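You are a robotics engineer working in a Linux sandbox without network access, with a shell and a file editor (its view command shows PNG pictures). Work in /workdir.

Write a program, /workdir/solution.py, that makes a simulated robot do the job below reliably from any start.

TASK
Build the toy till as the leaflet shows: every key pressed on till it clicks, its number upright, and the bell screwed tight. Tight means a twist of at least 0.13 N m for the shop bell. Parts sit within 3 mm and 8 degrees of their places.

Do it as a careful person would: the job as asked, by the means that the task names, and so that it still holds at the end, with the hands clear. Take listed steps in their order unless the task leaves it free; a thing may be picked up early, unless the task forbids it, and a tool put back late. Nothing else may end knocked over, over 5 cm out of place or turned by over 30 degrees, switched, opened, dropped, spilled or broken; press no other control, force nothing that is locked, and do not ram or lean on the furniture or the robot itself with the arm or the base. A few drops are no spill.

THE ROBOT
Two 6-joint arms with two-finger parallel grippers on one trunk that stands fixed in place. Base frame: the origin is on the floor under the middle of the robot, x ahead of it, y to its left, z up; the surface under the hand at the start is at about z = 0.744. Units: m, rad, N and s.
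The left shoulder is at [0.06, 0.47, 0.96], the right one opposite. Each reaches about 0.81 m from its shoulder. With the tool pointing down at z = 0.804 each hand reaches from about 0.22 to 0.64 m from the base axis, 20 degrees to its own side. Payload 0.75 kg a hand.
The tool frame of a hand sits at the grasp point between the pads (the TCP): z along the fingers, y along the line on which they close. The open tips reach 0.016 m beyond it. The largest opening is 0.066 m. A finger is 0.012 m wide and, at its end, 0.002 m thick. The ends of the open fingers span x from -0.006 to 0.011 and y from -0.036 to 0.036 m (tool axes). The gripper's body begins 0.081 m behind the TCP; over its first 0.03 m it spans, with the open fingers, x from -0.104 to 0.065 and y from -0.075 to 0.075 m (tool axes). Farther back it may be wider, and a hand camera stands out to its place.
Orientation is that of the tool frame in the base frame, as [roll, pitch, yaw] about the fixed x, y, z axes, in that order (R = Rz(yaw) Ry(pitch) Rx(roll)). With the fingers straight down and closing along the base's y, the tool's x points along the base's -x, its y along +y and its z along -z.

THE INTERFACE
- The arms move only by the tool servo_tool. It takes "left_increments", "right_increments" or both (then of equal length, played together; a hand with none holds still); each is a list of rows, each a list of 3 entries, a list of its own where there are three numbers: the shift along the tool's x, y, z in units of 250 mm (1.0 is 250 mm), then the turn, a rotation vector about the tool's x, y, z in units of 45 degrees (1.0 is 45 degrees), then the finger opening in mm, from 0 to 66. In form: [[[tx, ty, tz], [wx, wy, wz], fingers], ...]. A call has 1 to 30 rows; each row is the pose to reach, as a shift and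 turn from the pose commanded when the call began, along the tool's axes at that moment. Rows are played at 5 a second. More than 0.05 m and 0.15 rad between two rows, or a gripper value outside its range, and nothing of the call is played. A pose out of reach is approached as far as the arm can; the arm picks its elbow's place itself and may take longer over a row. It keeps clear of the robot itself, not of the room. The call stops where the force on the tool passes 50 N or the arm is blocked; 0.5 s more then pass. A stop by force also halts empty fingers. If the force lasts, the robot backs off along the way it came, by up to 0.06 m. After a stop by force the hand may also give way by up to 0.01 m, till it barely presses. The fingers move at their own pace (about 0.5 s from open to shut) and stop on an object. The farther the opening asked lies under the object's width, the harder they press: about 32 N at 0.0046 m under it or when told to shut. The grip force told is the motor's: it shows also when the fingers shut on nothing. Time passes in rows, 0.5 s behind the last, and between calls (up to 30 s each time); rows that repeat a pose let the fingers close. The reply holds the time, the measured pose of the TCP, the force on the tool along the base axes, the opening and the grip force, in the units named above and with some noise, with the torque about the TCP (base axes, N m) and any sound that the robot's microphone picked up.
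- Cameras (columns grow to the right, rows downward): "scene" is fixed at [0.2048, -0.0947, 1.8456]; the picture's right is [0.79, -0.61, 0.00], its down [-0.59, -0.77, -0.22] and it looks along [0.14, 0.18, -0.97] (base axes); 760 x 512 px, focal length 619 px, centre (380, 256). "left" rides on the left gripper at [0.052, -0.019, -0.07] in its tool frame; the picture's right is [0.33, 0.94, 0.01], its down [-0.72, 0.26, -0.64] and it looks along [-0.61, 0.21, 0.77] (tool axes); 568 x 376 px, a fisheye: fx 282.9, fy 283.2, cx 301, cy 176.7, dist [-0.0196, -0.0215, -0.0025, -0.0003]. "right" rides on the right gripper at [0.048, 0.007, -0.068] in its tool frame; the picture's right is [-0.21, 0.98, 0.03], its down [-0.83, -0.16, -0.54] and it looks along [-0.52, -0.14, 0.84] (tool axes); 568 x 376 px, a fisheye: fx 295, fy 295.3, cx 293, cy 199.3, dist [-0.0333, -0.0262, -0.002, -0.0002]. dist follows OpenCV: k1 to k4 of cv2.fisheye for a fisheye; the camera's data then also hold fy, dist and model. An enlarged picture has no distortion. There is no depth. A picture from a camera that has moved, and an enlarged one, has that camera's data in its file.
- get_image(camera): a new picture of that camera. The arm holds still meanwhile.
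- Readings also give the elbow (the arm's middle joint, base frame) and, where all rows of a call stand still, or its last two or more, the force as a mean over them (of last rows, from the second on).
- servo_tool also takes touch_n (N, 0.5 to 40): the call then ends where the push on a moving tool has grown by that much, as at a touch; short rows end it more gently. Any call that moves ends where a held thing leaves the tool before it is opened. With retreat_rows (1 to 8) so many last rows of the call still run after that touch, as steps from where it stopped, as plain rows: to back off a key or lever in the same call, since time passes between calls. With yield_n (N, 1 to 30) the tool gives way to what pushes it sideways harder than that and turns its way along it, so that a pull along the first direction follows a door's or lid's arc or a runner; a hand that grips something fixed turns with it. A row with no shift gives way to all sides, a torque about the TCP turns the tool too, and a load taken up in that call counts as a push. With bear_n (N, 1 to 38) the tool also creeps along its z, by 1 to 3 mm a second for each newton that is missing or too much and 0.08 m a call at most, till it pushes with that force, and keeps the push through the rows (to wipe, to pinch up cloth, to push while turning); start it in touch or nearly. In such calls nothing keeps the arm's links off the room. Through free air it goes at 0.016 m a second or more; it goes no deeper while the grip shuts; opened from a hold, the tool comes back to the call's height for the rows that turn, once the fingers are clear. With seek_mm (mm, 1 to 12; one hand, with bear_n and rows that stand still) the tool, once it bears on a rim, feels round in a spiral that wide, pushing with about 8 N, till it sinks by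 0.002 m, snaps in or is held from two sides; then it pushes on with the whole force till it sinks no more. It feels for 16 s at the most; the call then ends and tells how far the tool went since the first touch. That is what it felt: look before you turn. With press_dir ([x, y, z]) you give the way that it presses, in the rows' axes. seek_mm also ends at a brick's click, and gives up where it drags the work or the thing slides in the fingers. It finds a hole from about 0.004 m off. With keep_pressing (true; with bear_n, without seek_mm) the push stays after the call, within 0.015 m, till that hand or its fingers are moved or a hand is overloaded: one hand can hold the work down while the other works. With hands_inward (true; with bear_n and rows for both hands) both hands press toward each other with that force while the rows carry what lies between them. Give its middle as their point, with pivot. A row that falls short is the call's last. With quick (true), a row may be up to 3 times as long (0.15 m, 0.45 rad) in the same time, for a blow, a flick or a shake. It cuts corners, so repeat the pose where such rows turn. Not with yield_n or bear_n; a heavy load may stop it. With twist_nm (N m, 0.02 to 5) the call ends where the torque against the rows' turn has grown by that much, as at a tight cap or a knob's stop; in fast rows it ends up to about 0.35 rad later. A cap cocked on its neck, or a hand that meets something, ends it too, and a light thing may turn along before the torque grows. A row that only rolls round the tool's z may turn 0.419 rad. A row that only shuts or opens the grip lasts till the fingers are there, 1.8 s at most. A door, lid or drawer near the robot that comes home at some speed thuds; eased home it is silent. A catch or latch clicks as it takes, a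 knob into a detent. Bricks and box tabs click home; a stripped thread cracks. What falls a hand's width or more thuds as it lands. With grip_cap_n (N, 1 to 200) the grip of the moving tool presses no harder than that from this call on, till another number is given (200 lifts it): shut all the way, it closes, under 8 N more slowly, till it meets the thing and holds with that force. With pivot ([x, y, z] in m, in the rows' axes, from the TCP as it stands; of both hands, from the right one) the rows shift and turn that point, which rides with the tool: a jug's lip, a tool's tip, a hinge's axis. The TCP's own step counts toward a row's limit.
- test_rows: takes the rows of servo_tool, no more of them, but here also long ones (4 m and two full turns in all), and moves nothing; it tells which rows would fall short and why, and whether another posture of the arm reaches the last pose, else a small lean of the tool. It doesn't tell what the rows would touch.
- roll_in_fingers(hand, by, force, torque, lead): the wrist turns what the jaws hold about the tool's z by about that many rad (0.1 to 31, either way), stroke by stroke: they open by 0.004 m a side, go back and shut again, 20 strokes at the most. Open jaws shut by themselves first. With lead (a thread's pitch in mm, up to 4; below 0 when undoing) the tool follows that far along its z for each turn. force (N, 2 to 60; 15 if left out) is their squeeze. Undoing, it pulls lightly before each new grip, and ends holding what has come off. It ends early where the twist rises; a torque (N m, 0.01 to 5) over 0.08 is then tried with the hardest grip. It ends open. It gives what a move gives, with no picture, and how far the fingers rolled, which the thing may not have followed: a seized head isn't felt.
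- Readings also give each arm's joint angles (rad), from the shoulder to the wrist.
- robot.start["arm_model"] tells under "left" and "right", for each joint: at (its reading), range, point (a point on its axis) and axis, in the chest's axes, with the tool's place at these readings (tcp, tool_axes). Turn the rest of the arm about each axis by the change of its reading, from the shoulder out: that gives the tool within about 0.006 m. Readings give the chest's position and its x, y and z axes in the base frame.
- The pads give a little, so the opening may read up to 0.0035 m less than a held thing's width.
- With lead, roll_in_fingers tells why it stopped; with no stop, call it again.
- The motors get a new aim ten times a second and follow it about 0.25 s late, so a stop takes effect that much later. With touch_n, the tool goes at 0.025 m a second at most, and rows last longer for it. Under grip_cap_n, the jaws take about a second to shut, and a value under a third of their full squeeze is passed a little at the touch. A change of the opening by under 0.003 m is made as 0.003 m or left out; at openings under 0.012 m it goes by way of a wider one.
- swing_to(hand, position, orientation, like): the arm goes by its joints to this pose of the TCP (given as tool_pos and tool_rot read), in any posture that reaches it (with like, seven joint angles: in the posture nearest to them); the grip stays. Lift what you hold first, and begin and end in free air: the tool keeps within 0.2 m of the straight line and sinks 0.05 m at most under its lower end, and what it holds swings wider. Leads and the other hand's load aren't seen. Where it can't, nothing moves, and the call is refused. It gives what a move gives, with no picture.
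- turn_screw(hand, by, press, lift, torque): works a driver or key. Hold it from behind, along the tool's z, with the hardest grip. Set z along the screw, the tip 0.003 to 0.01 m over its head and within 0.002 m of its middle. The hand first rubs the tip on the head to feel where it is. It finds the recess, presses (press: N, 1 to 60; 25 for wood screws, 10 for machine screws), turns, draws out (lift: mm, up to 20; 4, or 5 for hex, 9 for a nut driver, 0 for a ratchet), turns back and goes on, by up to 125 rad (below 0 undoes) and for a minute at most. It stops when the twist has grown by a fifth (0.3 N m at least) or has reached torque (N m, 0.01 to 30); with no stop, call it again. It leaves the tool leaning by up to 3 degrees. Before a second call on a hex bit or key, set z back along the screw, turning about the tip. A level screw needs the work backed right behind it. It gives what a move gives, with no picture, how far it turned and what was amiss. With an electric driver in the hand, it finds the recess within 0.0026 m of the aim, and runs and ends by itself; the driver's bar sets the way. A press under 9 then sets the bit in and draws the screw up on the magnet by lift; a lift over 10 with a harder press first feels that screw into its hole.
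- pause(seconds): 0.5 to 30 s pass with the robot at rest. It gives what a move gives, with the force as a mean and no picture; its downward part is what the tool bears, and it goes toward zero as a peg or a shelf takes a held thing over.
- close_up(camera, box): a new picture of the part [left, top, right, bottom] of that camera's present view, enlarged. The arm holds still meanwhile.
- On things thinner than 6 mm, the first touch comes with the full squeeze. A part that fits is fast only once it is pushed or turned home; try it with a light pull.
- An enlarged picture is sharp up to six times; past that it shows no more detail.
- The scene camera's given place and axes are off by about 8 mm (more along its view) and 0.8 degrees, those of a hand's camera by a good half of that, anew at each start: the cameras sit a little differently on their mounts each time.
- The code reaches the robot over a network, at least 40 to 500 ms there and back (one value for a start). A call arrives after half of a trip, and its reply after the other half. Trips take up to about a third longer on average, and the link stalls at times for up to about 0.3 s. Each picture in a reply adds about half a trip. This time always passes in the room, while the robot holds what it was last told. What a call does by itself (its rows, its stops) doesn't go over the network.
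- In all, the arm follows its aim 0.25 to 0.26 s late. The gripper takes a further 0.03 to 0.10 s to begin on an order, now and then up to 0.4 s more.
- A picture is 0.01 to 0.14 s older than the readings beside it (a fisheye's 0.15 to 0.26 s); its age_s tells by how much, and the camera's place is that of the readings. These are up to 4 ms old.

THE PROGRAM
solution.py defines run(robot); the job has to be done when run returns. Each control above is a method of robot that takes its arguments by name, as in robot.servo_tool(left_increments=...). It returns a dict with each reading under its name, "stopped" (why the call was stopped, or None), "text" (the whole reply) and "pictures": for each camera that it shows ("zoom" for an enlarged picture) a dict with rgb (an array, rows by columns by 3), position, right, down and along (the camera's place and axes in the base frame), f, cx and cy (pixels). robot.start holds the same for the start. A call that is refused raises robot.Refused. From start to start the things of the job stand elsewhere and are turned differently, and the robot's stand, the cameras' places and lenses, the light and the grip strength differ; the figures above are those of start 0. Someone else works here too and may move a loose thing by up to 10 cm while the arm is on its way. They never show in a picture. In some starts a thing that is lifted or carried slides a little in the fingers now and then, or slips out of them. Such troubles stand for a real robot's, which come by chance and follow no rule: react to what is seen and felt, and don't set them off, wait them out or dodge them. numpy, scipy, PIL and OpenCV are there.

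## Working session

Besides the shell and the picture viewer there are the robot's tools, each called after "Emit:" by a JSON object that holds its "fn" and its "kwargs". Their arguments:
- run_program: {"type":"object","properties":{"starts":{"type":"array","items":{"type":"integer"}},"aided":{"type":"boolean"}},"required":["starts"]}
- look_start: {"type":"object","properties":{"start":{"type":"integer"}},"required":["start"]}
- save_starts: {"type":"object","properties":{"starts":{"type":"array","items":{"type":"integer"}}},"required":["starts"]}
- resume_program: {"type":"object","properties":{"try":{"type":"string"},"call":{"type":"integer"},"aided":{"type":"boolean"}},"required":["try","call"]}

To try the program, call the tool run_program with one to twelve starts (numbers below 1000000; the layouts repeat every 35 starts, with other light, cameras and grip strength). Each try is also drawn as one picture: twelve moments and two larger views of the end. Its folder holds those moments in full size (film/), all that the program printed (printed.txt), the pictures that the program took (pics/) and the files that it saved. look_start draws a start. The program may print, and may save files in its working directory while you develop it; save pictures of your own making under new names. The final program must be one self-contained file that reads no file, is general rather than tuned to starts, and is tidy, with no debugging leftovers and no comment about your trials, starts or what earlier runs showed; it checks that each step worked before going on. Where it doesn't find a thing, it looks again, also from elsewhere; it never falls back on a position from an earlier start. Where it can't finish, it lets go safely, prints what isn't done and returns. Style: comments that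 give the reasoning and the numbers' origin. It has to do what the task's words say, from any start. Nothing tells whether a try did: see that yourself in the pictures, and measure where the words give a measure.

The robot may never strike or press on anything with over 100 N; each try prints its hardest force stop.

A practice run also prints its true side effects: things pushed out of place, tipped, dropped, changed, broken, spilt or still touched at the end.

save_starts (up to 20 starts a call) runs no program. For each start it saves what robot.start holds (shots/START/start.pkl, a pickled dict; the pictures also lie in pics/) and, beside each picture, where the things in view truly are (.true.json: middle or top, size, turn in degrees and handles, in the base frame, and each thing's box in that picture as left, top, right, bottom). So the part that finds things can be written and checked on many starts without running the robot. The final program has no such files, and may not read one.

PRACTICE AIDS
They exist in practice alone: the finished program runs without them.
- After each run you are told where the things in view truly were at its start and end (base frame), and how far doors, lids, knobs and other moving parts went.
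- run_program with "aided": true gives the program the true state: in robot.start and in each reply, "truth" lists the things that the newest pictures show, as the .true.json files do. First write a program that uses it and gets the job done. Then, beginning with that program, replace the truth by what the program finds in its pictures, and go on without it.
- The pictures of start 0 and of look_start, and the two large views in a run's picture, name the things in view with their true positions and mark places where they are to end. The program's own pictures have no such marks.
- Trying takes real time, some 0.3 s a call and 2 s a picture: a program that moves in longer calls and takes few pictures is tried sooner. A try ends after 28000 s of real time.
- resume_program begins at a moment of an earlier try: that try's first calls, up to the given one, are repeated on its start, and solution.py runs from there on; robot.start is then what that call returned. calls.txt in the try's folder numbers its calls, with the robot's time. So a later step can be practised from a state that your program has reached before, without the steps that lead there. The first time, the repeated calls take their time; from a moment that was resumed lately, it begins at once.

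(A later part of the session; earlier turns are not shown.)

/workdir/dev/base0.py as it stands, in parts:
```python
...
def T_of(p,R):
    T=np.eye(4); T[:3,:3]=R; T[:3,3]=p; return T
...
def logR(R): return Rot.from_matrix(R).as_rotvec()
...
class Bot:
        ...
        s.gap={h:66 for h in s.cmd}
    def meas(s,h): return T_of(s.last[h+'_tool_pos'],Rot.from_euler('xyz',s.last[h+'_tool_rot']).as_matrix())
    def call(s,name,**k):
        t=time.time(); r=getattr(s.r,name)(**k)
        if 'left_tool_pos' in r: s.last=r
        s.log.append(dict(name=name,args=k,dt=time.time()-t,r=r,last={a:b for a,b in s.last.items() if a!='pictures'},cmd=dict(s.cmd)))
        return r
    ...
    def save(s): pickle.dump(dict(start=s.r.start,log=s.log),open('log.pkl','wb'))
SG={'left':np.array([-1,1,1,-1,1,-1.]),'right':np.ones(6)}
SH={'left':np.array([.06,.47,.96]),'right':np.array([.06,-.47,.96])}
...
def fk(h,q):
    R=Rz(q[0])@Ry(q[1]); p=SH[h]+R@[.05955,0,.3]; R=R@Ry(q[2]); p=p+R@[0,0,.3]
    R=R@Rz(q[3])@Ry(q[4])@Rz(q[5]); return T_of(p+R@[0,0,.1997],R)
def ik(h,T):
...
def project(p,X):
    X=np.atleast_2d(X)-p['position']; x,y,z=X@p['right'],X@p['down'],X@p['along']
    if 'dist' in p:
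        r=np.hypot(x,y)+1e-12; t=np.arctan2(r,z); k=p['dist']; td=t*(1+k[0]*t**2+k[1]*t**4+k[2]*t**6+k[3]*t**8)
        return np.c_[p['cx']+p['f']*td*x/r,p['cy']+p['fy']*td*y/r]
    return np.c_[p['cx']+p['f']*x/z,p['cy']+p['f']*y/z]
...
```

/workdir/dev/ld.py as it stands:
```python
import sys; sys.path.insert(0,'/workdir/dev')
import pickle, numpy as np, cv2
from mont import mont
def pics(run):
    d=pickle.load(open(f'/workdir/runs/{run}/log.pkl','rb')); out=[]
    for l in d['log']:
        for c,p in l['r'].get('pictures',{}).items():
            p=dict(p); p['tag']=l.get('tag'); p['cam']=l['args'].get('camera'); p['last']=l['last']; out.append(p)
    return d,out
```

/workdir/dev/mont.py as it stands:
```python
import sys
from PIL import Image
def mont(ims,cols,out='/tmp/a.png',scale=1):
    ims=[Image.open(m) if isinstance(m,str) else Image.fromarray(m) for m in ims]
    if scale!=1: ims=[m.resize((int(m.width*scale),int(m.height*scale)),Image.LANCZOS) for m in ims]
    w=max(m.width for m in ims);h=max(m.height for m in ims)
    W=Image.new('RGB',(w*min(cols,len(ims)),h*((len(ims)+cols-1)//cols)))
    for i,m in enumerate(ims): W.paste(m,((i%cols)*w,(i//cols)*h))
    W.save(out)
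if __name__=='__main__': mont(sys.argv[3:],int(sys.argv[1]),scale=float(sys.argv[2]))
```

View /tmp/a.png

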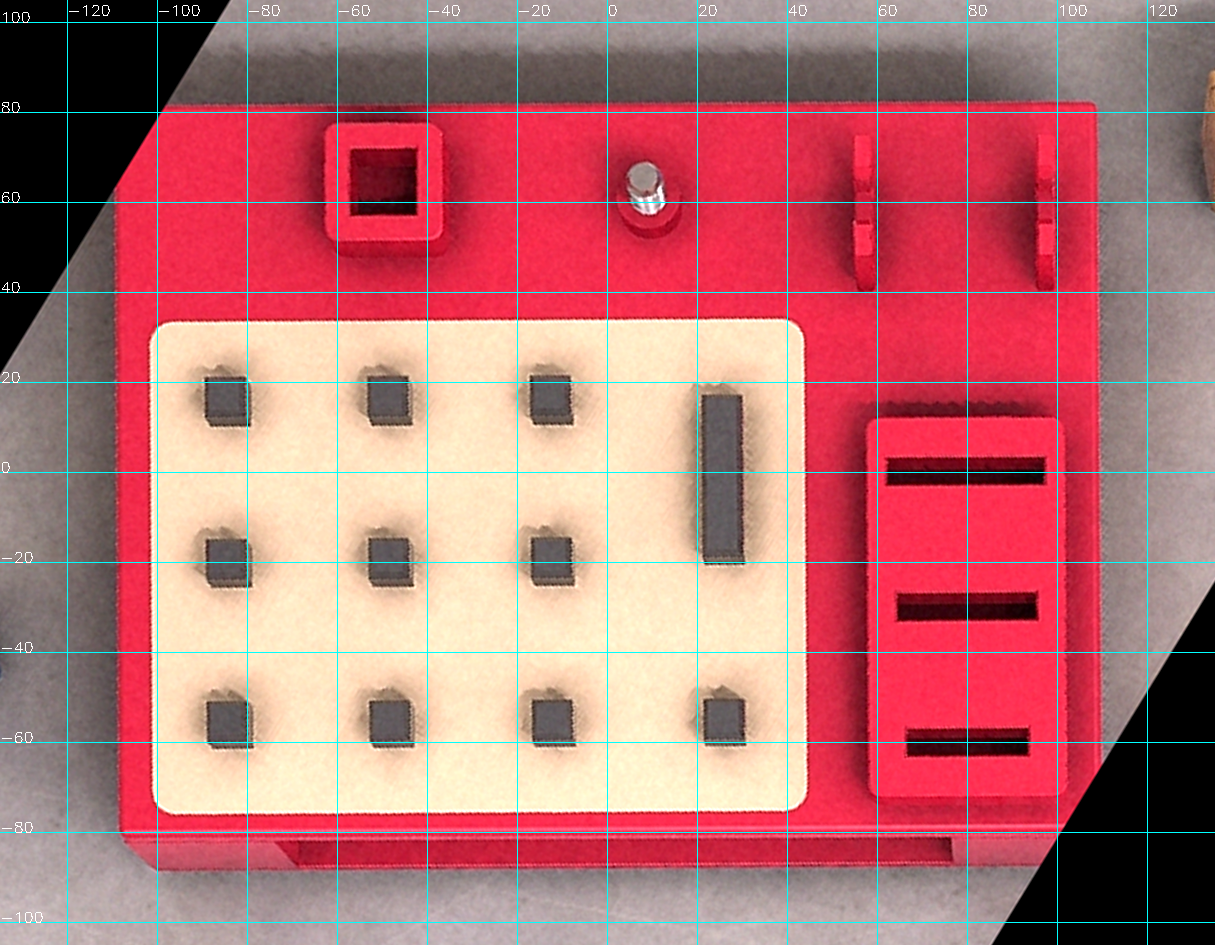

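```bash
cd /workdir; cat > src/a_head.py <<'EOF'
"""Builds the toy till as its leaflet shows."""
import itertools

import cv2
import numpy as np
from scipy.spatial import ConvexHull
from scipy.spatial.transform import Rotation

cv2.setNumThreads(1)
MM, DEG = 1e-3, np.pi / 180
HANDS = ("left", "right")


class Trouble(Exception):
    """A step did not work; the text says what was seen."""


# ---------------------------------------------------------------- geometry

def pose(p=(0, 0, 0), R=np.eye(3)):
    T = np.eye(4)
    T[:3, :3], T[:3, 3] = R, p
    return T


def inv(T):
    return pose(-T[:3, :3].T @ T[:3, 3], T[:3, :3].T)


def apply(T, points):
    return np.asarray(points) @ T[:3, :3].T + T[:3, 3]


def turn(vector):
    return cv2.Rodrigues(np.asarray(vector, float))[0]


def turn_of(R):
    return Rotation.from_matrix(R[:3, :3]).as_rotvec()


def Rx(a):
    return turn([a, 0, 0])


def Ry(a):
    return turn([0, a, 0])


def Rz(a):
    return turn([0, 0, a])


def yaw_of(T):
    return np.arctan2(T[1, 0] - T[0, 1], T[0, 0] + T[1, 1])


def wrap(angle, period=2 * np.pi):
    return (angle + period / 2) % period - period / 2


def norm(v):
    return np.linalg.norm(v, axis=-1)


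def unit(v):
    return np.asarray(v) / norm(v)[..., None]


def shifted(T, by):
    return pose(T[:3, 3] + by, T[:3, :3])


def raised(T, dz):
    return shifted(T, [0, 0, dz])


def nudge(T, step):
    """T moved by a shift and a turn (six numbers) in its own axes."""
    return T @ pose(step[:3], turn(step[3:]))


def step_to(A, B):
    """The six numbers that nudge A onto B."""
    D = inv(A) @ B
    return np.r_[D[:3, 3], turn_of(D)]
EOF
cat > src/c_vision.py <<'EOF'


# ---------------------------------------------------------------- fitting shapes to pictures

class Picture:
    """An enlarged (so undistorted) picture, with the best estimate of its camera's pose."""

    def __init__(self, data, camera_pose):
        self.rgb, self.pose = data["rgb"], camera_pose
        self.f, self.centre = data["f"], np.array([data["cx"], data["cy"]]) - 0.5
        self.size = np.array(self.rgb.shape[1::-1])
        # In logarithms, light and colour cast drop out of the step across an edge.
        self.log = np.log(cv2.GaussianBlur(self.rgb.astype(np.float32), (0, 0), 0.7) + 12)

    def pixels(self, points):
        """Pixels of points given in the camera's frame."""
        return points[..., :2] / np.maximum(points[..., 2:], MM) * self.f + self.centre

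    def rays(self, pixels):
        flat = (pixels - self.centre) / self.f
        return np.concatenate([flat, np.ones_like(flat[..., :1])], -1)

    def inside(self, pixels, margin=0):
        return np.all((pixels >= margin) & (pixels <= self.size - 1 - margin), -1)


def sample(image, pixels):
    flat = pixels.reshape(pixels.shape[0], -1, 2).astype(np.float32)
    out = cv2.remap(image, flat, None, cv2.INTER_LINEAR, borderMode=cv2.BORDER_REPLICATE)
    return out.reshape(pixels.shape[:-1] + image.shape[2:])


def first_hits(rays, bodies):
    """Depth and number of the first solid on each camera ray; bodies are (solids, pose, scale)."""
    depth, which, count = np.full(len(rays), np.inf), np.full(len(rays), -1), 0
    for solids, T, scale in bodies:
        origin, ways = inv(T)[:3, 3] / scale, rays @ T[:3, :3] / scale
        along = unit(ways)
        for solid in solids:
            to = solid.middle - origin
            near = np.flatnonzero(to @ to - (along @ to) ** 2 < solid.radius ** 2)
            if len(near):
                rate = ways[near] @ solid.planes[:, :3].T + 1e-15
                t = -(solid.planes[:, :3] @ origin + solid.planes[:, 3]) / rate
                enter, leave = np.where(rate < 0, t, 0).max(1), np.where(rate > 0, t, np.inf).min(1)
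                hit = (enter < leave) & (enter < depth[near])
                depth[near[hit]], which[near[hit]] = enter[hit], count
            count += 1
    return depth, which


def outline(pic, body, others, spacing):
    """Points on the visible outlines of a body's solids: model points, picture normals, owners."""
    solids, T, scale = body
    points, normals, owners = [np.zeros((0, 3))], [np.zeros((0, 2))], [np.zeros(0, int)]
    for k, solid in enumerate(solids):
        corners = apply(T, solid.points * scale)
        if solid.look is None or corners[:, 2].min() < 5 * MM:
            continue
        px = pic.pixels(corners)
        a = cv2.convexHull(px.astype(np.float32), returnPoints=False)[:, 0]
        b = np.roll(a, -1)
        length = norm(px[b] - px[a]) + 1e-9
        ends = np.cumsum(length)
        at = np.arange(spacing / 2, min(ends[-1], 4000 * spacing), spacing)
        side = np.searchsorted(ends, at)
        a, b, share = a[side], b[side], 1 - (ends[side] - at) / length[side]
        share = share * corners[a, 2] / (share * corners[a, 2] + (1 - share) * corners[b, 2])
        points.append(solid.points[a] + share[:, None] * (solid.points[b] - solid.points[a]))
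        normals.append((px[b] - px[a])[:, ::-1] * [1, -1] / length[side, None])
        owners.append(np.full(len(at), k))
    points, normals, owners = np.vstack(points) * scale, np.vstack(normals), np.concatenate(owners)
    keep = pic.inside(pic.pixels(apply(T, points)), 4)
    points, normals, owners = points[keep], normals[keep], owners[keep]
    seen = apply(T, points)
    px, n = pic.pixels(seen), len(points)
    bodies = [body] + list(others)
    depth, which = first_hits(pic.rays(np.vstack([px - 1.5 * normals, px + 3 * normals])), bodies)
    looks = np.array([s.look or "" for b in bodies for s in b[0]] + ["behind"])
    # An edge counts where its own colour lies inside, and outside another one that is no nearer.
    keep = (looks[which[:n]] == looks[owners]) & (looks[which[n:]] != looks[owners])
    keep &= depth[n:] > seen[:, 2] * (1 - 12 / pic.f) - MM
    keep &= np.array([s.edges for s in solids])[owners]
    return points[keep], normals[keep], owners[keep]


def edge_strength(step, weights):
    """How well colour steps (inside less outside) suit each point's look; 1 is a clear edge."""
    shape = (len(weights),) + (1,) * (step.ndim - 2)
    signed = np.sum(step * weights[:, :3].reshape(*shape, 3), -1)
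    return signed + weights[:, 3].reshape(shape) * norm(step)


def best_shift(pic, px, normals, weights, reach):
    """The shift of the whole outline, up to reach pixels, that puts it on the clearest edges."""
    some = slice(None, None, max(1, len(px) // 160))
    px, normals, weights = px[some], normals[some], weights[some]
    grain = max(reach / 14, 1.5)
    log = cv2.GaussianBlur(pic.log, (0, 0), grain / 2)
    line = np.arange(-round(reach / grain), round(reach / grain) + 1) * grain
    shifts = np.stack(np.meshgrid(line, line), -1).reshape(-1, 2)
    at, side = px[:, None] + shifts, grain * normals[:, None]
    strength = edge_strength(sample(log, at - side) - sample(log, at + side), weights)
    score = np.mean(np.clip(strength, -0.5, 1.5) * pic.inside(at), 0)
    return shifts[np.argmax(score * (1 - 0.15 * (norm(shifts) / reach) ** 2))], grain


def edge_peaks(pic, px, normals, weights, reach):
    """Offsets and strengths of the edges met along each normal, within reach pixels."""
    line = np.arange(-reach - 3, reach + 4)
    at = px[:, None] + line[:, None] * normals[:, None]
    along = normals[:, None, ::-1] * [-1, 1]
    profile = sum(sample(pic.log, at + k * along) for k in (-1.5, 0, 1.5)) / 3
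    step = (profile[:, :-4] + profile[:, 1:-3] - profile[:, 3:-1] - profile[:, 4:]) / 2
    strength = edge_strength(step, weights)
    a, b, c = strength[:, :-2], strength[:, 1:-1], strength[:, 2:]
    peak = (b >= a) & (b > c) & (b > 0.35) & pic.inside(at[:, 3:-3], 2)
    offsets = line[3:-3] + np.clip(0.5 * (a - c) / np.minimum(a - 2 * b + c, -1e-9), -0.5, 0.5)
    return offsets, np.where(peak, np.minimum(b, 1.5), 0)


class Fit:
    """A shape's pose in the camera's frame, the share of its outline found, and how sure the pose is."""

    def __init__(self, T, share=0.0, information=np.zeros((6, 6)), found=None):
        self.T, self.share, self.information, self.found = T, share, information, found


def fit_shape(pic, solids, guess, scale, spread, reach, others=(), slack=0.25 * MM):
    """Moves the guessed pose till the shape's outlines lie on the picture's edges.

    spread: the guess's standard deviations (shift and turn in the shape's axes);
    reach: how far off the guess may be, across the view; others: bodies that may hide it.
    """
    T, prior = guess, np.diag(1 / np.square(spread))
    points, normals, owners = outline(pic, (solids, T, scale), others, 7)
    if len(points) < 12:
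        return Fit(guess)
    looks = np.array([LOOKS.get(s.look, (0, 0, 0, 0)) for s in solids])
    seen = apply(T, points)
    per_m = pic.f / np.median(seen[:, 2])
    fine = max(slack * per_m, 0.7)
    shift, grain = best_shift(pic, pic.pixels(seen), normals, looks[owners], reach * per_m)
    T = shifted(T, np.r_[shift / per_m, 0])
    wide = max(2.5 * grain, 4 * fine)
    for widths in ([wide, wide, wide * 0.7], np.geomspace(wide * 0.6, 1.5 * fine, 4), [1.5 * fine, fine, fine]):
        points, normals, owners = outline(pic, (solids, T, scale), others, 6)
        if len(points) < 12:
            return Fit(guess)
        start = pic.pixels(apply(T, points))
        offsets, strengths = edge_peaks(pic, start, normals, looks[owners], int(2.5 * widths[0]) + 1)
        rows = np.arange(len(points))
        for width in widths:
            seen = apply(T, points)
            misses = offsets - np.sum((pic.pixels(seen) - start) * normals, 1)[:, None]
            merit = strengths * np.exp(-0.5 * (misses / (1.5 * width)) ** 2)
            best = merit.argmax(1)
            miss, weight = misses[rows, best], np.minimum(merit[rows, best], 1)
            slope = np.c_[normals, -np.sum(normals * seen[:, :2], 1) / seen[:, 2]] * pic.f / seen[:, 2:]
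            slope = slope @ T[:3, :3]
            J = np.c_[slope, np.cross(points, slope)]
            # Neighbouring points err alike, so about four of them count as one reading.
            Jw = J * (weight / (4 * width * fine))[:, None]
            information = Jw.T @ J
            T = nudge(T, np.linalg.solve(information + prior, Jw.T @ miss + prior @ step_to(T, guess)))
    good = (strengths[rows, best] > 0) & (np.abs(miss) < 2 * fine)
    found = points, normals, owners, start + offsets[rows, best, None] * normals, good
    return Fit(T, good.mean(), information, found)
EOF
cat > src/b_models.py <<'EOF'


# ---------------------------------------------------------------- the kit's shapes

# What tells a colour from its surroundings: weights on the step in log red, green and blue
# across its outline, and a weight on the step's size for colours that may be lighter or darker.
LOOKS = {
    "red": (2, -2, 0, 0), "cream": (-2, 2, 0, 0), "dark": (-2.5, 0, 0, 0),
    "blue": (-2, 0, 2, 0), "yellow": (0, 2, -2, 0), "green": (-2.5, 2.5, 0, 0),
    "brown": (4, -2, -2, 0), "white": (0, 0, 5, 0), "grey": (0, 0, 0, 4),
}


class Solid:
    """A convex piece of a shape, from points in mm. Without a look it only hides or is in the way."""

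    def __init__(self, look, *rings, edges=True):
        self.look, self.edges, self.points = look, edges, np.vstack(rings) * MM
        self.planes = np.unique(ConvexHull(self.points).equations.round(7), axis=0)
        self.middle = (self.points.min(0) + self.points.max(0)) / 2
        self.radius = norm(self.points - self.middle).max()


def ring(width, depth, z, radius=0.0, x=0.0, y=0.0):
    """A level rectangle with rounded corners."""
    arc = np.linspace(0, np.pi / 2, 4 if radius else 1)
    corners = [(x + sx * (width / 2 - radius + radius * np.cos(a)), y + sy * (depth / 2 - radius + radius * np.sin(a)), z)
               for sx in (1, -1) for sy in (1, -1) for a in arc]
    return np.array(corners)


def circle(radius, at, axis=2, middle=(0, 0, 0), count=32):
    a = np.arange(count) * 2 * np.pi / count
    return np.roll(np.c_[radius * np.cos(a), radius * np.sin(a), np.full(count, at)], axis + 1, 1) + middle


def block(look, width, depth, low, high, radius=0.0, x=0.0, y=0.0, edges=True):
    return Solid(look, ring(width, depth, low, radius, x, y), ring(width, depth, high, radius, x, y), edges=edges)
EOF
cat > dev/ba.py <<'EOF'
# bundle adjustment of a parametric model over many fits
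from scipy.optimize import nnls
def draw(pic,fit,solids=None,scale=1,flip=True):
    im=pic.rgb.copy()
    if fit.found is not None:
        pts,n,o,f,g=fit.found
        for u,k in zip(pic.pixels(apply(fit.T,pts)),g): cv2.circle(im,(int(round(u[0]*8)),int(round(u[1]*8))),8,(0,255,0) if k else (255,0,255),-1,cv2.LINE_AA,3)
    if flip: im=np.ascontiguousarray(im[::-1,::-1])
    cv2.putText(im,'%.2f'%fit.share,(5,25),0,0.9,(255,255,0),2)
    return im
def bundle(make,par,free,obs,sig=3.0):
    """obs: (pic, fit, scale). one Gauss-Newton step with poses eliminated"""
    S=make(par); dS=[]
    for k in free:
        p=dict(par); p[k]+=0.01; dS.append([(a.points-b.points)/0.01 for a,b in zip(make(p),S)])
    H=np.eye(len(free))/sig**2; g=np.zeros(len(free)); rs=[]
    for pic,fit,s in obs:
        pts,n,o,f,good=fit.found
        seen=apply(fit.T,pts); miss=np.sum((f-pic.pixels(seen))*n,1)
        fine=max(0.25e-3*pic.f/np.median(seen[:,2]),0.7)
        w=np.exp(-0.5*(miss/(1.5*fine))**2)*good/fine**2/4
        sl=np.c_[n,-np.sum(n*seen[:,:2],1)/seen[:,2]]*pic.f/seen[:,2:]@fit.T[:3,:3]
        J=np.c_[sl,np.cross(pts,sl)]; A=np.zeros((len(pts),len(free)))
        for k in set(o):
            m=o==k; V=S[k].points*s; px=pic.pixels(apply(fit.T,V))
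            a=cv2.convexHull(px.astype(np.float32),returnPoints=False)[:,0]; b=np.roll(a,-1)
            e=V[b]-V[a]; t=np.clip(np.einsum('ijk,jk->ij',pts[m][:,None]-V[a],e)/(np.sum(e*e,1)+1e-15),0,1)
            j=norm(pts[m][:,None]-V[a]-t[...,None]*e).argmin(1); t=t[np.arange(len(j)),j][:,None]
            for c,d in enumerate(dS): A[m,c]=np.sum(sl[m]*(d[k][a[j]]*(1-t)+d[k][b[j]]*t),1)*s
        Hp=np.linalg.inv((J*w[:,None]).T@J+getattr(fit,'prior',np.eye(6)*1e-3)); B=(A*w[:,None]).T@J
        H+=(A*w[:,None]).T@A-B@Hp@B.T; g+=(A*w[:,None]).T@miss-(0 if hasattr(fit,'prior') else B@Hp@((J*w[:,None]).T@miss)); rs+=list(miss[good])
    d=np.linalg.solve(H,g); sd=np.sqrt(np.diag(np.linalg.inv(H)))
    par=dict(par)
    for k,v in zip(free,d): par[k]+=v
    return par,dict(zip(free,sd)),np.std(rs)
def camT(p): return pose(p['position'],Rotation.from_matrix(np.c_[p['right'],p['down'],p['along']]).as_matrix())
def toolT(r,h): return pose(r[h+'_tool_pos'],Rotation.from_euler('xyz',r[h+'_tool_rot']).as_matrix())
EOF
cat > dev/fit_till.py <<'EOF'
import sys,time; sys.path.insert(0,'dev')
from ld import *
for f in('src/a_head','src/b_models','src/c_vision','dev/ba'): exec(open(f+'.py').read())
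par=dict(W=220,D=164,H=48,bev=1.0,pw=146,pd=110,px=-29,py=-21,pz=49,pr=5,sw=9,sz=57,sb=0.3,x0=-84,dx=36,x3=26,y0=-58,dy=36,ly=-4,ll=36,cz=58,cx=80,cy=-62,cdy=30,cw=6,c0=27.5,c1=31.5,c2=35.5)
def make(p):
    globals().update({'_'+k:v for k,v in p.items()})
    S=[Solid('red',ring(_W,_D,0,2),ring(_W,_D,_H-_bev,2),ring(_W-2*_bev,_D-2*_bev,_H,1)),block('cream',_pw,_pd,_H,_pz,_pr,_px,_py)]
    def stem(x,y,l): return Solid('dark',ring(_sw,l,_pz,0,x,y),ring(_sw,l,_sz-_sb,0,x,y),ring(_sw-2*_sb,l-2*_sb,_sz,0,x,y))
    S+=[stem(_x0+i*_dx,_y0+j*_dy,_sw) for i in range(3) for j in range(3)]+[stem(_x3,_y0,_sw),stem(_x3,_ly,_ll)]
    S+=[block('red',44,84,_H,_cz,3,80,-32,edges=False),block('red',26,26,_H,60,3,-50,60,edges=False),block('red',4,30,_H,78,0,58,56,edges=False),block('red',4,30,_H,78,0,98,56,edges=False),block(None,10,10,_H,70,3,10,60)]
    S+=[block('dark',l,_cw,_cz,_cz+0.02,0,_cx,_cy+i*_cdy) for i,l in enumerate((_c0,_c1,_c2))]
    return S
FING=[Solid(None,ring(8,2,16,0,0,1),ring(30,44,-35,0,0,22),ring(50,44,-80,0,0,22))]
def fingers(p):
    h=p['cam']; A=inv(camT(p))@toolT(p['last'],h); g=p['last'][h+'_finger_gap']/2
    return [(FING,A@pose([0,g,0]),1),(FING,A@pose([0,-g,0],Rz(np.pi)),1)]
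O=[]
for run in('005_start0','005_start12'):
    d,P=pics(run); t=d['start']['truth'][0]; s=t['size'][0]/0.22; T=pose([*t['centre'][:2],t['foot_top_z'][0]],Rz(t['yaw']*DEG))
    for p in P:
        if p['tag']=='till body' and p['cam']!='scene':
            pic=Picture(p,camT(p)); O.append([pic,Fit(inv(pic.pose)@T),s,fingers(p),p,T,run])
for it in range(7):
    S=make(par); t0=time.time()
    for o in O: o[1]=fit_shape(o[0],S,o[1].T,o[2],[.03]*3+[.1]*3,0.035 if it==0 else 0.012 if it==1 else 0.003,o[3],slack=(1.5 if it<3 else 0.6 if it<5 else 0.25)*MM)
    free=[k for k in par if k!='W']
    if it: par,sd,r=bundle(make,par,free,[o[:3] for o in O if o[1].share>0.5])
    print(it,round(time.time()-t0,1),np.round(np.percentile([o[1].share for o in O],[0,10,50]),2))
print(r,' '.join(f'{k}={par[k]:.2f}({sd[k]:.2f})' for k in free))
pickle.dump([(o[6],o[4]['cam'],o[4]['last'],o[0].pose,o[5],o[1].T,o[1].information,o[1].share,o[2]) for o in O],open('/tmp/tillobs.pkl','wb'))
O.sort(key=lambda o:o[1].share)
mont([draw(o[0],o[1]) for o in (O[0],O[6],O[40])],3)
EOF
export OMP_NUM_THREADS=1; python3 dev/fit_till.py
```

```text
0 3.3 [0.54 0.95 0.99]
1 3.5 [0.55 0.96 0.99]
2 2.5 [0.55 0.96 1.  ]
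3 2.3 [0.48 0.95 0.99]
4 2.3 [0.48 0.95 0.99]
5 2.4 [0.46 0.93 0.98]
6 2.2 [0.46 0.93 0.98]
0.3051145184475613 D=164.00(0.04) H=47.01(0.09) bev=1.71(0.08) pw=146.50(0.04) pd=110.60(0.04) px=-28.95(0.02) py=-22.00(0.03) pz=47.18(0.10) pr=5.32(0.09) sw=8.78(0.02) sz=58.02(0.35) sb=2.85(0.35) x0=-83.99(0.04) dx=36.00(0.02) x3=26.02(0.03) y0=-58.10(0.03) dy=36.02(0.02) ly=-4.06(0.05) ll=35.66(0.08) cz=58.63(0.10) cx=80.03(0.03) cy=-64.13(0.04) cdy=29.99(0.02) cw=5.63(0.02) c0=26.73(0.07) c1=30.72(0.07) c2=34.70(0.08)
```

View /tmp/a.png

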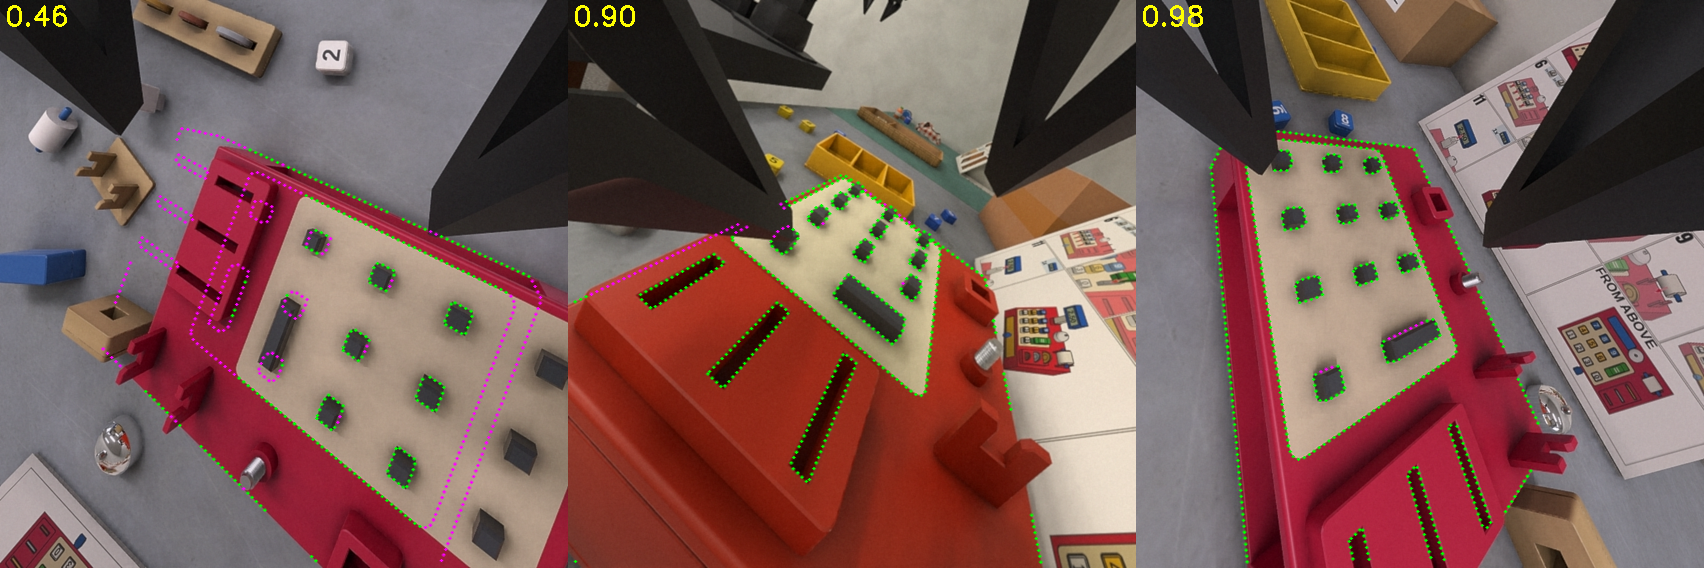

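```bash
cd /workdir; sed -i 's/sz=57,sb=0.3/sz=56,sb=0.001/; s/if k!=.W.\]/if k not in("W","sb")]/; s/0.035 if it==0/0.05 if it==0/' dev/fit_till.py; export OMP_NUM_THREADS=1; python3 dev/fit_till.py | tail -2
cat > dev/cal.py <<'EOF'
import sys,time; sys.path.insert(0,'dev')
from ld import *; import base0 as B
from scipy.optimize import least_squares
for f in('src/a_head','src/b_models','src/c_vision','dev/ba'): exec(open(f+'.py').read())
np.set_printoptions(precision=1,suppress=True,linewidth=200)
O=pickle.load(open('/tmp/tillobs.pkl','rb'))
def frames(h,q):
    F=[];T=pose(B.SH[h],Rz(q[0]));F.append(T)
    T=T@pose(R=Ry(q[1]));F.append(T);T=T@pose([.05955,0,.3],Ry(q[2]));F.append(T)
    T=T@pose([0,0,.2],Rz(q[3]));F.append(T);T=T@pose([0,0,.1],Ry(q[4]));F.append(T);T=T@pose([0,0,.1997],Rz(q[5]));F.append(T)
    return F
def torque(h,q):
    F=frames(h,q); ms=[0,.79,.32,.41,.12,.6]; cs=[[0,0,0],[.02,0,.21],[0,0,.1],[0,0,.05],[0,0,.04],[0.0,0,-.1]]
    tau=np.zeros(6)
    for i in range(6):
        ax=F[i][:3,[2,1,1,2,1,2][i]]
        for j in range(i,6): tau[i]+=ax@np.cross(apply(F[j],cs[j])-F[i][:3,3],[0,0,-9.8*ms[j]])
    return tau
for run in('005_start0','005_start12'):
  for h in HANDS:
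    L=[o for o in O if o[0]==run and o[1]==h and o[7]>0.8]
    Q=[]; 
    for o in L:
        q=np.array(o[2][h+'_joint angles'])[[0,1,3,4,5,6]]*B.SG[h]; T=toolT(o[2],h)
        Q.append(least_squares(lambda q:step_to(B.fk(h,q),T),q).x)
    Q=np.array(Q); TA=np.array([torque(h,q) for q in Q]); X=inv(toolT(L[0][2],h))@L[0][3]
    raw=np.array([step_to(toolT(o[2],h),o[4]@inv(o[5])@inv(X)) for o in L])
    print(run,h,'raw |p| mm',norm(raw[:,:3]).mean()*1e3,'deg',np.percentile(norm(raw[:,3:]),[0,50,100])/DEG)
    for mode in(0,1):
        def res(x,full=False):
            r=[]
            for o,q,ta in zip(L,Q,TA):
                qq=q+x[:6]+mode*x[12:18]*ta
                C=B.fk(h,qq)@nudge(X,x[6:12]); M=o[5].copy(); M[:3,3]*=1+x[22]
                M=nudge(o[4],np.r_[x[18:21],0,0,x[21]])@inv(M)
                r.append(np.r_[(M[:3,3]-C[:3,3])/1e-3,turn_of(M[:3,:3]@C[:3,:3].T)/5e-3])
            if full: return np.array(r)
            return np.r_[np.ravel(r),x[:6]/.05,x[6:9]/.005,x[9:12]/.01,x[12:18]/.05,x[18:21]/.0004,x[21]/.005,x[22]/.002]
        x=least_squares(res,np.zeros(23)).x; r=res(x,True)
        print('  off',x[:6]*1e3,'cam',x[6:12]*1e3,'flex',x[12:18]*1e3,'rms mm',r[:,:3].std(0),'mrad',r[:,3:].std(0)*5)
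EOF
python3 dev/cal.py
```

```text
6 2.1 [0.39 0.94 0.98]
0.31486988146797 D=164.03(0.04) H=47.01(0.09) bev=1.70(0.08) pw=146.49(0.04) pd=110.61(0.04) px=-28.96(0.02) py=-22.00(0.03) pz=47.18(0.10) pr=5.32(0.09) sw=8.75(0.02) sz=55.29(0.10) x0=-83.99(0.04) dx=36.00(0.02) x3=26.00(0.03) y0=-58.12(0.03) dy=36.02(0.02) ly=-4.09(0.05) ll=35.64(0.08) cz=58.65(0.10) cx=80.01(0.03) cy=-64.14(0.04) cdy=29.99(0.02) cw=5.63(0.02) c0=26.72(0.07) c1=30.71(0.07) c2=34.69(0.08)
005_start0 left raw |p| mm 15.038178760418281 deg [4.1 5.1 5.8]
  off [-30.8  -6.   11.   53.9 -40.1  17.2] cam [ 4.8 -3.4 13.5 10.7 -1.1 -1.4] flex [ 0.  0.  0.  0. -0. -0.] rms mm [0.4 0.9 0.5] mrad [2.5 2.5 2.2]
  off [-31.2  -9.   -1.7  55.8 -37.6  15.8] cam [ 4.7 -3.6 13.6 11.  -1.7 -1.9] flex [ -0.    0.2   4.2  19.8 -14.3  -0. ] rms mm [0.3 0.8 0.5] mrad [2.7 1.7 1.6]
005_start0 right raw |p| mm 13.342791188324513 deg [6.3 7.9 8.4]
  off [-39.9  -9.8  13.9 110.8  -1.2   9.6] cam [-2.1 -5.3 -1.2 -4.5  7.1  5.6] flex [ 0. -0.  0.  0.  0.  0.] rms mm [0.7 0.6 0.6] mrad [1.9 1.5 2.2]
  off [-40.1 -15.7  12.  110.7  -0.3   9.3] cam [-2.1 -5.4 -1.1 -4.6  7.3  5.7] flex [ 0.   0.7  1.   6.6 -6.1 -0. ] rms mm [0.7 0.6 0.4] mrad [2.5 1.8 2. ]
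005_start12 left raw |p| mm 7.995658258378188 deg [2.2 3.2 3.5]
  off [  9.1  -8.8  19.5 -36.8 -25.5 -20.2] cam [-0.4  0.4 -7.3  0.3  4.9  3.4] flex [-0.  0.  0.  0. -0.  0.] rms mm [0.8 0.7 0.5] mrad [1.5 1.5 2.1]
  off [  8.9 -11.5   5.6 -36.  -21.9 -20.6] cam [-0.3  0.4 -7.4  1.   5.1  3.5] flex [  0.    0.2   4.3   4.9 -19.8   0. ] rms mm [0.7 0.7 0.5] mrad [2.1 1.8 2.1]
005_start12 right raw |p| mm 5.710824649879451 deg [3.3 3.6 4. ]
  off [  0.5   5.   -6.   -1.4  11.9 -60.8] cam [ 4.   0.6  2.  -0.5  7.4  1.5] flex [ 0.  0.  0. -0.  0. -0.] rms mm [0.4 0.4 0.5] mrad [2.2 1.7 2.9]
  off [  0.5  11.4  -9.8  -1.8  11.8 -60.7] cam [ 3.9  0.5  2.1 -0.5  7.1  1.3] flex [-0.  -0.8  0.9  7.8  0.8 -0. ] rms mm [0.4 0.4 0.4] mrad [2.  1.6 2.7]
```

```bash
cd /workdir
cat dev/base0.py > solution.py; cat >> solution.py <<'EOF'
def swing(b,h,q):
    T=fk(h,q); t=b.last['t']
    r=b.call('swing_to',hand=h,position=list(T[:3,3]),orientation=list(Rot.from_matrix(T[:3,:3]).as_euler('xyz')),like=list(np.insert(np.array(q)*SG[h],2,0)))
    b.cmd[h]=T; b.log[-1]['cmd']=dict(b.cmd)
    print('swing',round(r['t']-t,1),round(b.log[-1]['dt'],1),np.round((q-ik(h,b.meas(h)))*1e3,1),r['stopped'])
    return r
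def run(robot):
    b=Bot(robot); rng=np.random.default_rng(1); t0=time.time()
    Q={'left':np.array([-.6,.3,1.6,0,1.24,-.5]),'right':np.array([.75,.75,.9,0,1.3,.5])}
    try:
        for h in Q: swing(b,h,Q[h])
        r=swing(b,'left',Q['left']+[1,0,0,0,0,2.5]); swing(b,'left',Q['left']); swing(b,'left',Q['left']+0.005); r=swing(b,'left',Q['left'])
        print(r['text'][-400:])
        print(robot.test_rows(right_increments=[[[-2,0,0],[0,0,0],66]])['text'])
        def mv(seq,tag):
            a={}
            for h in Q:
                I=np.linalg.inv(b.cmd[h]); C=[fk(h,Q[h]+d) for d in seq]
                a[h+'_increments']=[[list((I@A)[:3,3]/.25),list(logR((I@A)[:3,:3])/(np.pi/4)),66] for A in C]
                b.cmd[h]=C[-1]; Q[h]=Q[h]+seq[-1]
            b.call('servo_tool',**a); b.log[-1]['tag']=tag
        v=np.array([1,1,-1,1,1,1.])
        for s in [1]*14+[-1]*20+[1]*6: mv([v*s*.002],'ramp')
        for i in range(3): mv([v*0],'still')
        off=np.zeros(6)
        for i in range(60):
            new=rng.uniform(-1,1,6)*0.05; d=new-off; off=new
            k=i%3
            if k==0: mv([d/2,d],'fast'); b.call('pause',seconds=0.5)
            if k==1: mv([d*x for x in(.3,.55,.75,.88,.96,1)],'slow'); b.call('pause',seconds=0.5)
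            if k==2: mv([d/2,d]+[d+v*[.012,.024,.02,.01,.01,.012]*x for x in(1,-.9,.8,-.7,.6,-.5,.4,-.3,0)],'dither'); b.call('pause',seconds=0.5)
    finally: b.save(); print(time.time()-t0)
EOF
```

```text
(no output)
```

Emit:
{"fn": "run_program", "kwargs": {"starts": [2], "aided": true}}

```text
start 2: the program ran to its end; ended at 246 s after 170 calls; force stops 0; side effects: none; picture: runs/006_start2/film.png
truly, at the start (base frame, m): till body middle [0.563, -0.127, 0.779], turned -86.0 degrees; cash insert middle [0.504, 0.263, 0.758], turned 102.0 degrees; display post middle [0.415, -0.239, 0.773], turned -122.0 degrees; price display middle [0.717, -0.39, 0.761], turned 54.0 degrees; paper roll middle [0.335, -0.489, 0.757], turned -114.0 degrees; gold play coin middle [0.394, -0.377, 0.761], turned 116.0 degrees; silver play coin middle [0.434, -0.46, 0.76], turned -64.0 degrees; brown play coin middle [0.415, -0.42, 0.758], turned 115.0 degrees; number five key middle [0.298, -0.195, 0.748], turned 163.0 degrees; number seven key middle [0.356, 0.227, 0.748], turned 23.0 degrees; number two key middle [0.386, 0.062, 0.748], turned -111.0 degrees; number nine key middle [0.31, 0.299, 0.748], turned -142.0 degrees; number one key middle [0.289, 0.243, 0.748], turned -20.0 degrees; number zero key middle [0.259, 0.148, 0.748], turned -103.0 degrees; number eight key middle [0.5, 0.038, 0.748], turned -32.0 degrees; number three key middle [0.575, 0.026, 0.748], turned 3.0 degrees
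truly, at the end (base frame, m): till body middle [0.563, -0.127, 0.779], turned -86.0 degrees; cash insert middle [0.504, 0.263, 0.758], turned 102.0 degrees; display post middle [0.415, -0.239, 0.773], turned -122.0 degrees; price display middle [0.717, -0.39, 0.761], turned 54.0 degrees; paper roll middle [0.335, -0.489, 0.757], turned -114.0 degrees; gold play coin middle [0.394, -0.377, 0.761], turned 116.0 degrees; silver play coin middle [0.434, -0.46, 0.76], turned -64.0 degrees; brown play coin middle [0.415, -0.42, 0.758], turned 115.0 degrees; number five key middle [0.298, -0.195, 0.748], turned 163.0 degrees; number seven key middle [0.356, 0.227, 0.748], turned 23.0 degrees; number two key middle [0.386, 0.062, 0.748], turned -111.0 degrees; number nine key middle [0.31, 0.299, 0.748], turned -142.0 degrees; number one key middle [0.289, 0.243, 0.748], turned -20.0 degrees; number zero key middle [0.259, 0.148, 0.748], turned -103.0 degrees; number eight key middle [0.5, 0.038, 0.748], turned -32.0 degrees; number three key middle [0.575, 0.026, 0.748], turned 3.0 degrees
swing 1.2 0.7 [  1.5 -29.7  -2.4  -1.1   2.4   9.1] None
swing 1.6 0.9 [  3.5  -7.6 -22.9  -0.5  -5.1  -6.6] None
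swing 2.7 1.5 [  2.4 -28.7  -3.6   0.    1.5   6.7] None
swing 2.8 1.7 [ -2.7 -20.3 -13.9  -1.4  -2.2  -7.1] None
swing 0.9 0.5 [  1.4 -15.4  -9.   -0.3   3.4  -3.7] None
swing 1.0 0.5 [ -3.1 -21.  -12.    2.1  -5.   -4.6] None
: [0.4855, -0.0764, 0.907]
right_tool_rot: [3.065, 0.138, -2.908]
right_contact_force: [-9.7, -8.9, -1.2]
right_wrist_torque: [-0.04, 0.12, -0.07]
right_finger_gap: 0.066
right_grip_force: 0.1
right_joint angles: [0.747, 0.759, 0.0, 0.918, 0.0, 1.306, 0.506]
right_elbow: [0.2432, -0.3001, 1.1361]
chest position: [0.0001, -0.0, 0.9601]
chest axes: [[1.0, 0.0, 0.0], [0.0, 1.0, 0.0], [0.0, 0.0, 1.0]]
right hand would fall short: row 1 (row 1: the arm is stretched; short by 0.458 m and 0.0 rad; no clear posture reaches the last pose from here)
132.78027939796448
```

```bash
cd /workdir; cat > /tmp/t.py <<'EOF'
import sys; sys.path.insert(0,'dev')
from base0 import *; from kin0 import Kin
np.set_printoptions(precision=1,suppress=True,linewidth=200)
d=pickle.load(open('runs/006_start2/log.pkl','rb')); L=d['log']
f=lambda v:' '.join('%5.1f'%x for x in v)
def st(l,h):
    r=l['r']; M=T_of(r[h+'_tool_pos'],Rot.from_euler('xyz',r[h+'_tool_rot']).as_matrix()); return ik(h,l['cmd'][h]),ik(h,M)
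n=0
for i,l in enumerate(L):
    if l.get('tag') in('ramp','still'):
        n+=1
        if 8<n<30 or n>39: print(l['tag'],' | '.join(f((st(l,h)[0]-st(l,h)[1])*1e3) for h in('left','right')))
for h in('left','right'):
  for tag in('fast','slow','dither'):
    for k in(0,1):
        E=[];S=[]
        for i,l in enumerate(L):
            if l.get('tag')==tag:
                c,m=st(L[i+k],h); E.append((c-m)*1e3); S.append(np.clip((m-st(L[i-1],h)[1])/.003,-1,1))
        E=np.array(E);S=np.array(S); o=[]
        for j in range(6):
            A=np.c_[np.ones(len(E)),S[:,j]]; x=np.linalg.lstsq(A,E[:,j])[0]; o.append('%5.1f%+5.1f(%.1f)'%(*x,np.std(E[:,j]-A@x)))
        print(h,tag[:4],k,*o)
  K=Kin(d['start']['arm_model'][h]); E=[];TA=[]
  for l in L[3:]:
    c,m=st(l,h); J=K.fk(m*SG[h],True)[1]*SG[h]; E.append(c-m); TA.append(J.T@np.r_[l['r'][h+'_contact_force'],l['r'][h+'_wrist_torque']])
  E=np.array(E);TA=np.array(TA)
  for j in range(6):
    p=np.polyfit(E[:,j],TA[:,j],1); print(' j',j,'kp %.1f b %.2f res %.2f'%(*p,np.std(TA[:,j]-np.polyval(p,E[:,j]))),end='')
  print()
EOF
python3 /tmp/t.py
```

```text
ramp   3.9  -2.7 -21.2   5.8   7.2   3.0 |   1.7  -8.0 -21.1   4.2   3.8   2.1
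ramp   5.4  -9.4 -13.3   3.2   1.2   3.9 |   3.1  -6.1 -23.7   4.8   7.5   1.8
ramp   5.8  -7.5 -14.4   3.2   3.7   4.9 |   3.7  -9.0 -22.0   1.1   2.6   2.0
ramp   5.6 -10.8 -10.2   3.8  -3.6   4.8 |   3.4  -7.9 -22.5   2.0   5.9   3.0
ramp   6.0  -8.3 -12.4   2.3   4.4   4.6 |   2.5 -13.0 -14.2   3.9  -4.2   1.5
ramp   6.2  -7.8 -13.9   3.9  -2.9   4.5 |   3.9 -11.1 -16.8   1.5  -1.2   2.8
ramp   2.7 -11.5 -10.4   2.3  -5.6   1.9 |   1.9 -14.7 -11.5  -1.3  -4.3   1.0
ramp   0.7 -13.7  -7.5   1.1   1.0  -1.0 |   0.6 -14.9 -11.1  -4.9  -3.3  -0.8
ramp  -1.3 -15.7  -5.5  -0.9  -1.0  -3.0 |  -1.9 -17.9  -8.9  -4.3   2.0  -2.2
ramp  -3.3 -17.7  -3.5  -2.9  -3.0  -5.0 |  -3.2 -19.3  -7.0  -1.7  -2.1  -2.6
ramp  -4.1 -19.0  -2.2  -0.0  -0.4  -3.2 |  -4.2 -20.4  -7.2  -2.4  -1.1  -6.7
ramp  -6.0 -20.7  -1.9  -2.1  -1.1  -7.1 |  -3.4 -25.0  -1.9  -3.8  -2.1  -5.9
ramp  -6.1 -23.8   1.1  -4.0  -5.2  -7.3 |  -3.4 -25.3  -3.3  -4.5  -3.5  -5.2
ramp  -5.7 -25.3   2.4  -2.1  -5.2  -6.1 |  -4.3 -26.7  -2.2   0.3  -3.4  -6.5
ramp  -4.6 -26.4   0.5  -3.6  -5.1  -7.1 |  -3.5 -29.0   0.2  -1.2  -3.8  -5.7
ramp  -4.1 -29.5   2.8  -2.1  -5.9  -5.8 |  -3.6 -31.6  -2.0  -3.5  -1.0  -5.7
ramp  -5.1 -32.0   3.8  -1.2  -7.2  -6.7 |  -4.1 -31.6  -4.3  -3.8   0.5  -6.4
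ramp  -5.9 -26.3  -7.8  -2.4   3.8  -6.6 |  -2.8 -34.5  -1.0  -7.3  -3.6  -4.9
ramp  -6.3 -27.1  -5.4  -4.3   0.3  -7.0 |  -4.3 -36.5  -7.5   1.5   0.0  -5.0
ramp  -4.3 -29.0  -5.7  -6.1   0.4  -4.1 |  -4.2 -39.1  -4.7  -0.5  -2.1  -7.0
ramp  -6.2 -31.0  -3.0   0.5  -2.5  -6.8 |  -5.3 -41.5  -1.9  -0.9  -5.5  -8.5
ramp   5.7 -16.3 -16.2   5.4   4.0   6.2 |   3.3 -23.9 -17.7   4.6   2.6  -0.3
still   5.7 -16.3 -16.2   5.4   4.0   6.2 |   3.3 -25.6 -15.0   0.8  -0.9   0.5
still   5.7 -16.3 -16.2   5.4   4.0   6.2 |   3.3 -25.6 -15.0   0.8  -0.9   0.5
still   5.7 -16.3 -16.2   5.4   4.0   6.2 |   3.3 -25.6 -15.0   0.8  -0.9   0.5
left fast 0   0.5 +4.8(2.6) -16.8+11.0(6.3)  -8.8 +7.6(3.4)  -0.2 +2.9(3.0)  -0.0 +4.0(3.7)   1.0 +2.9(3.5)
left fast 1   0.7 +4.7(2.3) -17.1+11.1(5.2)  -8.5 +6.9(2.8)  -0.1 +2.0(3.0)  -0.1 +2.2(2.5)   1.1 +2.7(3.2)
left slow 0  -0.1 +6.4(2.2) -17.8+12.0(1.4)  -9.3 +6.9(3.5)  -0.2 +3.1(2.2)   0.2 +1.0(2.2)  -1.1 +3.1(2.7)
left slow 1  -0.2 +6.4(2.0) -17.8+11.8(1.6)  -9.4 +6.5(3.2)  -0.3 +3.0(2.3)   0.3 +1.0(1.9)  -1.2 +3.1(2.8)
left dith 0  -0.7 +0.2(1.1) -20.2 +1.5(2.0)  -9.1 +0.1(2.4)   0.4 +1.1(1.9)   0.4 -0.0(2.3)   1.0 -0.5(1.6)
left dith 1  -0.7 +0.2(1.1) -20.2 +1.4(2.0)  -9.1 +0.1(2.4)   0.3 +1.2(1.8)   0.4 -0.0(2.3)   1.0 -0.5(1.6)
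 j 0 kp -31.7 b 0.02 res 0.22 j 1 kp -27.3 b -0.28 res 0.62 j 2 kp -206.5 b -1.99 res 0.84 j 3 kp -16.0 b 0.01 res 0.13 j 4 kp 40.8 b -0.27 res 1.00 j 5 kp -8.7 b 0.00 res 0.04
right fast 0  -0.1 +1.1(2.4) -23.6+14.3(6.6) -12.7 +7.4(4.9)  -1.0 +2.6(2.3)  -0.4 +1.6(4.8)   0.1 +5.5(3.1)
right fast 1  -0.2 +1.2(2.3) -23.6+13.3(5.5) -12.4 +6.5(5.0)  -0.5 +1.6(2.0)  -0.7 +1.8(4.5)  -0.5 +5.0(3.0)
right slow 0  -0.4 +4.6(1.1) -23.2+14.1(4.4) -13.8 +4.9(3.5)  -0.0 +2.5(2.6)   1.5 +2.3(3.4)  -0.5 +3.7(2.5)
right slow 1  -0.4 +4.6(1.0) -23.3+13.9(4.3) -13.8 +4.9(3.6)  -0.0 +2.2(2.5)   1.4 +2.2(3.6)  -0.4 +3.7(2.4)
right dith 0  -1.2 +0.2(0.9) -24.5 +4.5(1.8) -14.6 +1.0(2.4)   0.3 +0.0(1.4)   2.4 +0.4(3.6)  -0.4 +0.7(2.3)
right dith 1  -1.2 +0.2(0.9) -24.7 +4.3(1.7) -14.4 +1.2(2.3)   0.0 -0.1(1.4)   1.7 +1.5(3.3)  -0.2 +0.6(2.3)
 j 0 kp -21.4 b -0.01 res 0.26 j 1 kp -1.8 b 0.35 res 1.17 j 2 kp -232.7 b -2.87 res 1.68 j 3 kp -13.8 b 0.00 res 0.11 j 4 kp -105.9 b -0.00 res 1.77 j 5 kp -10.3 b -0.00 res 0.04
```

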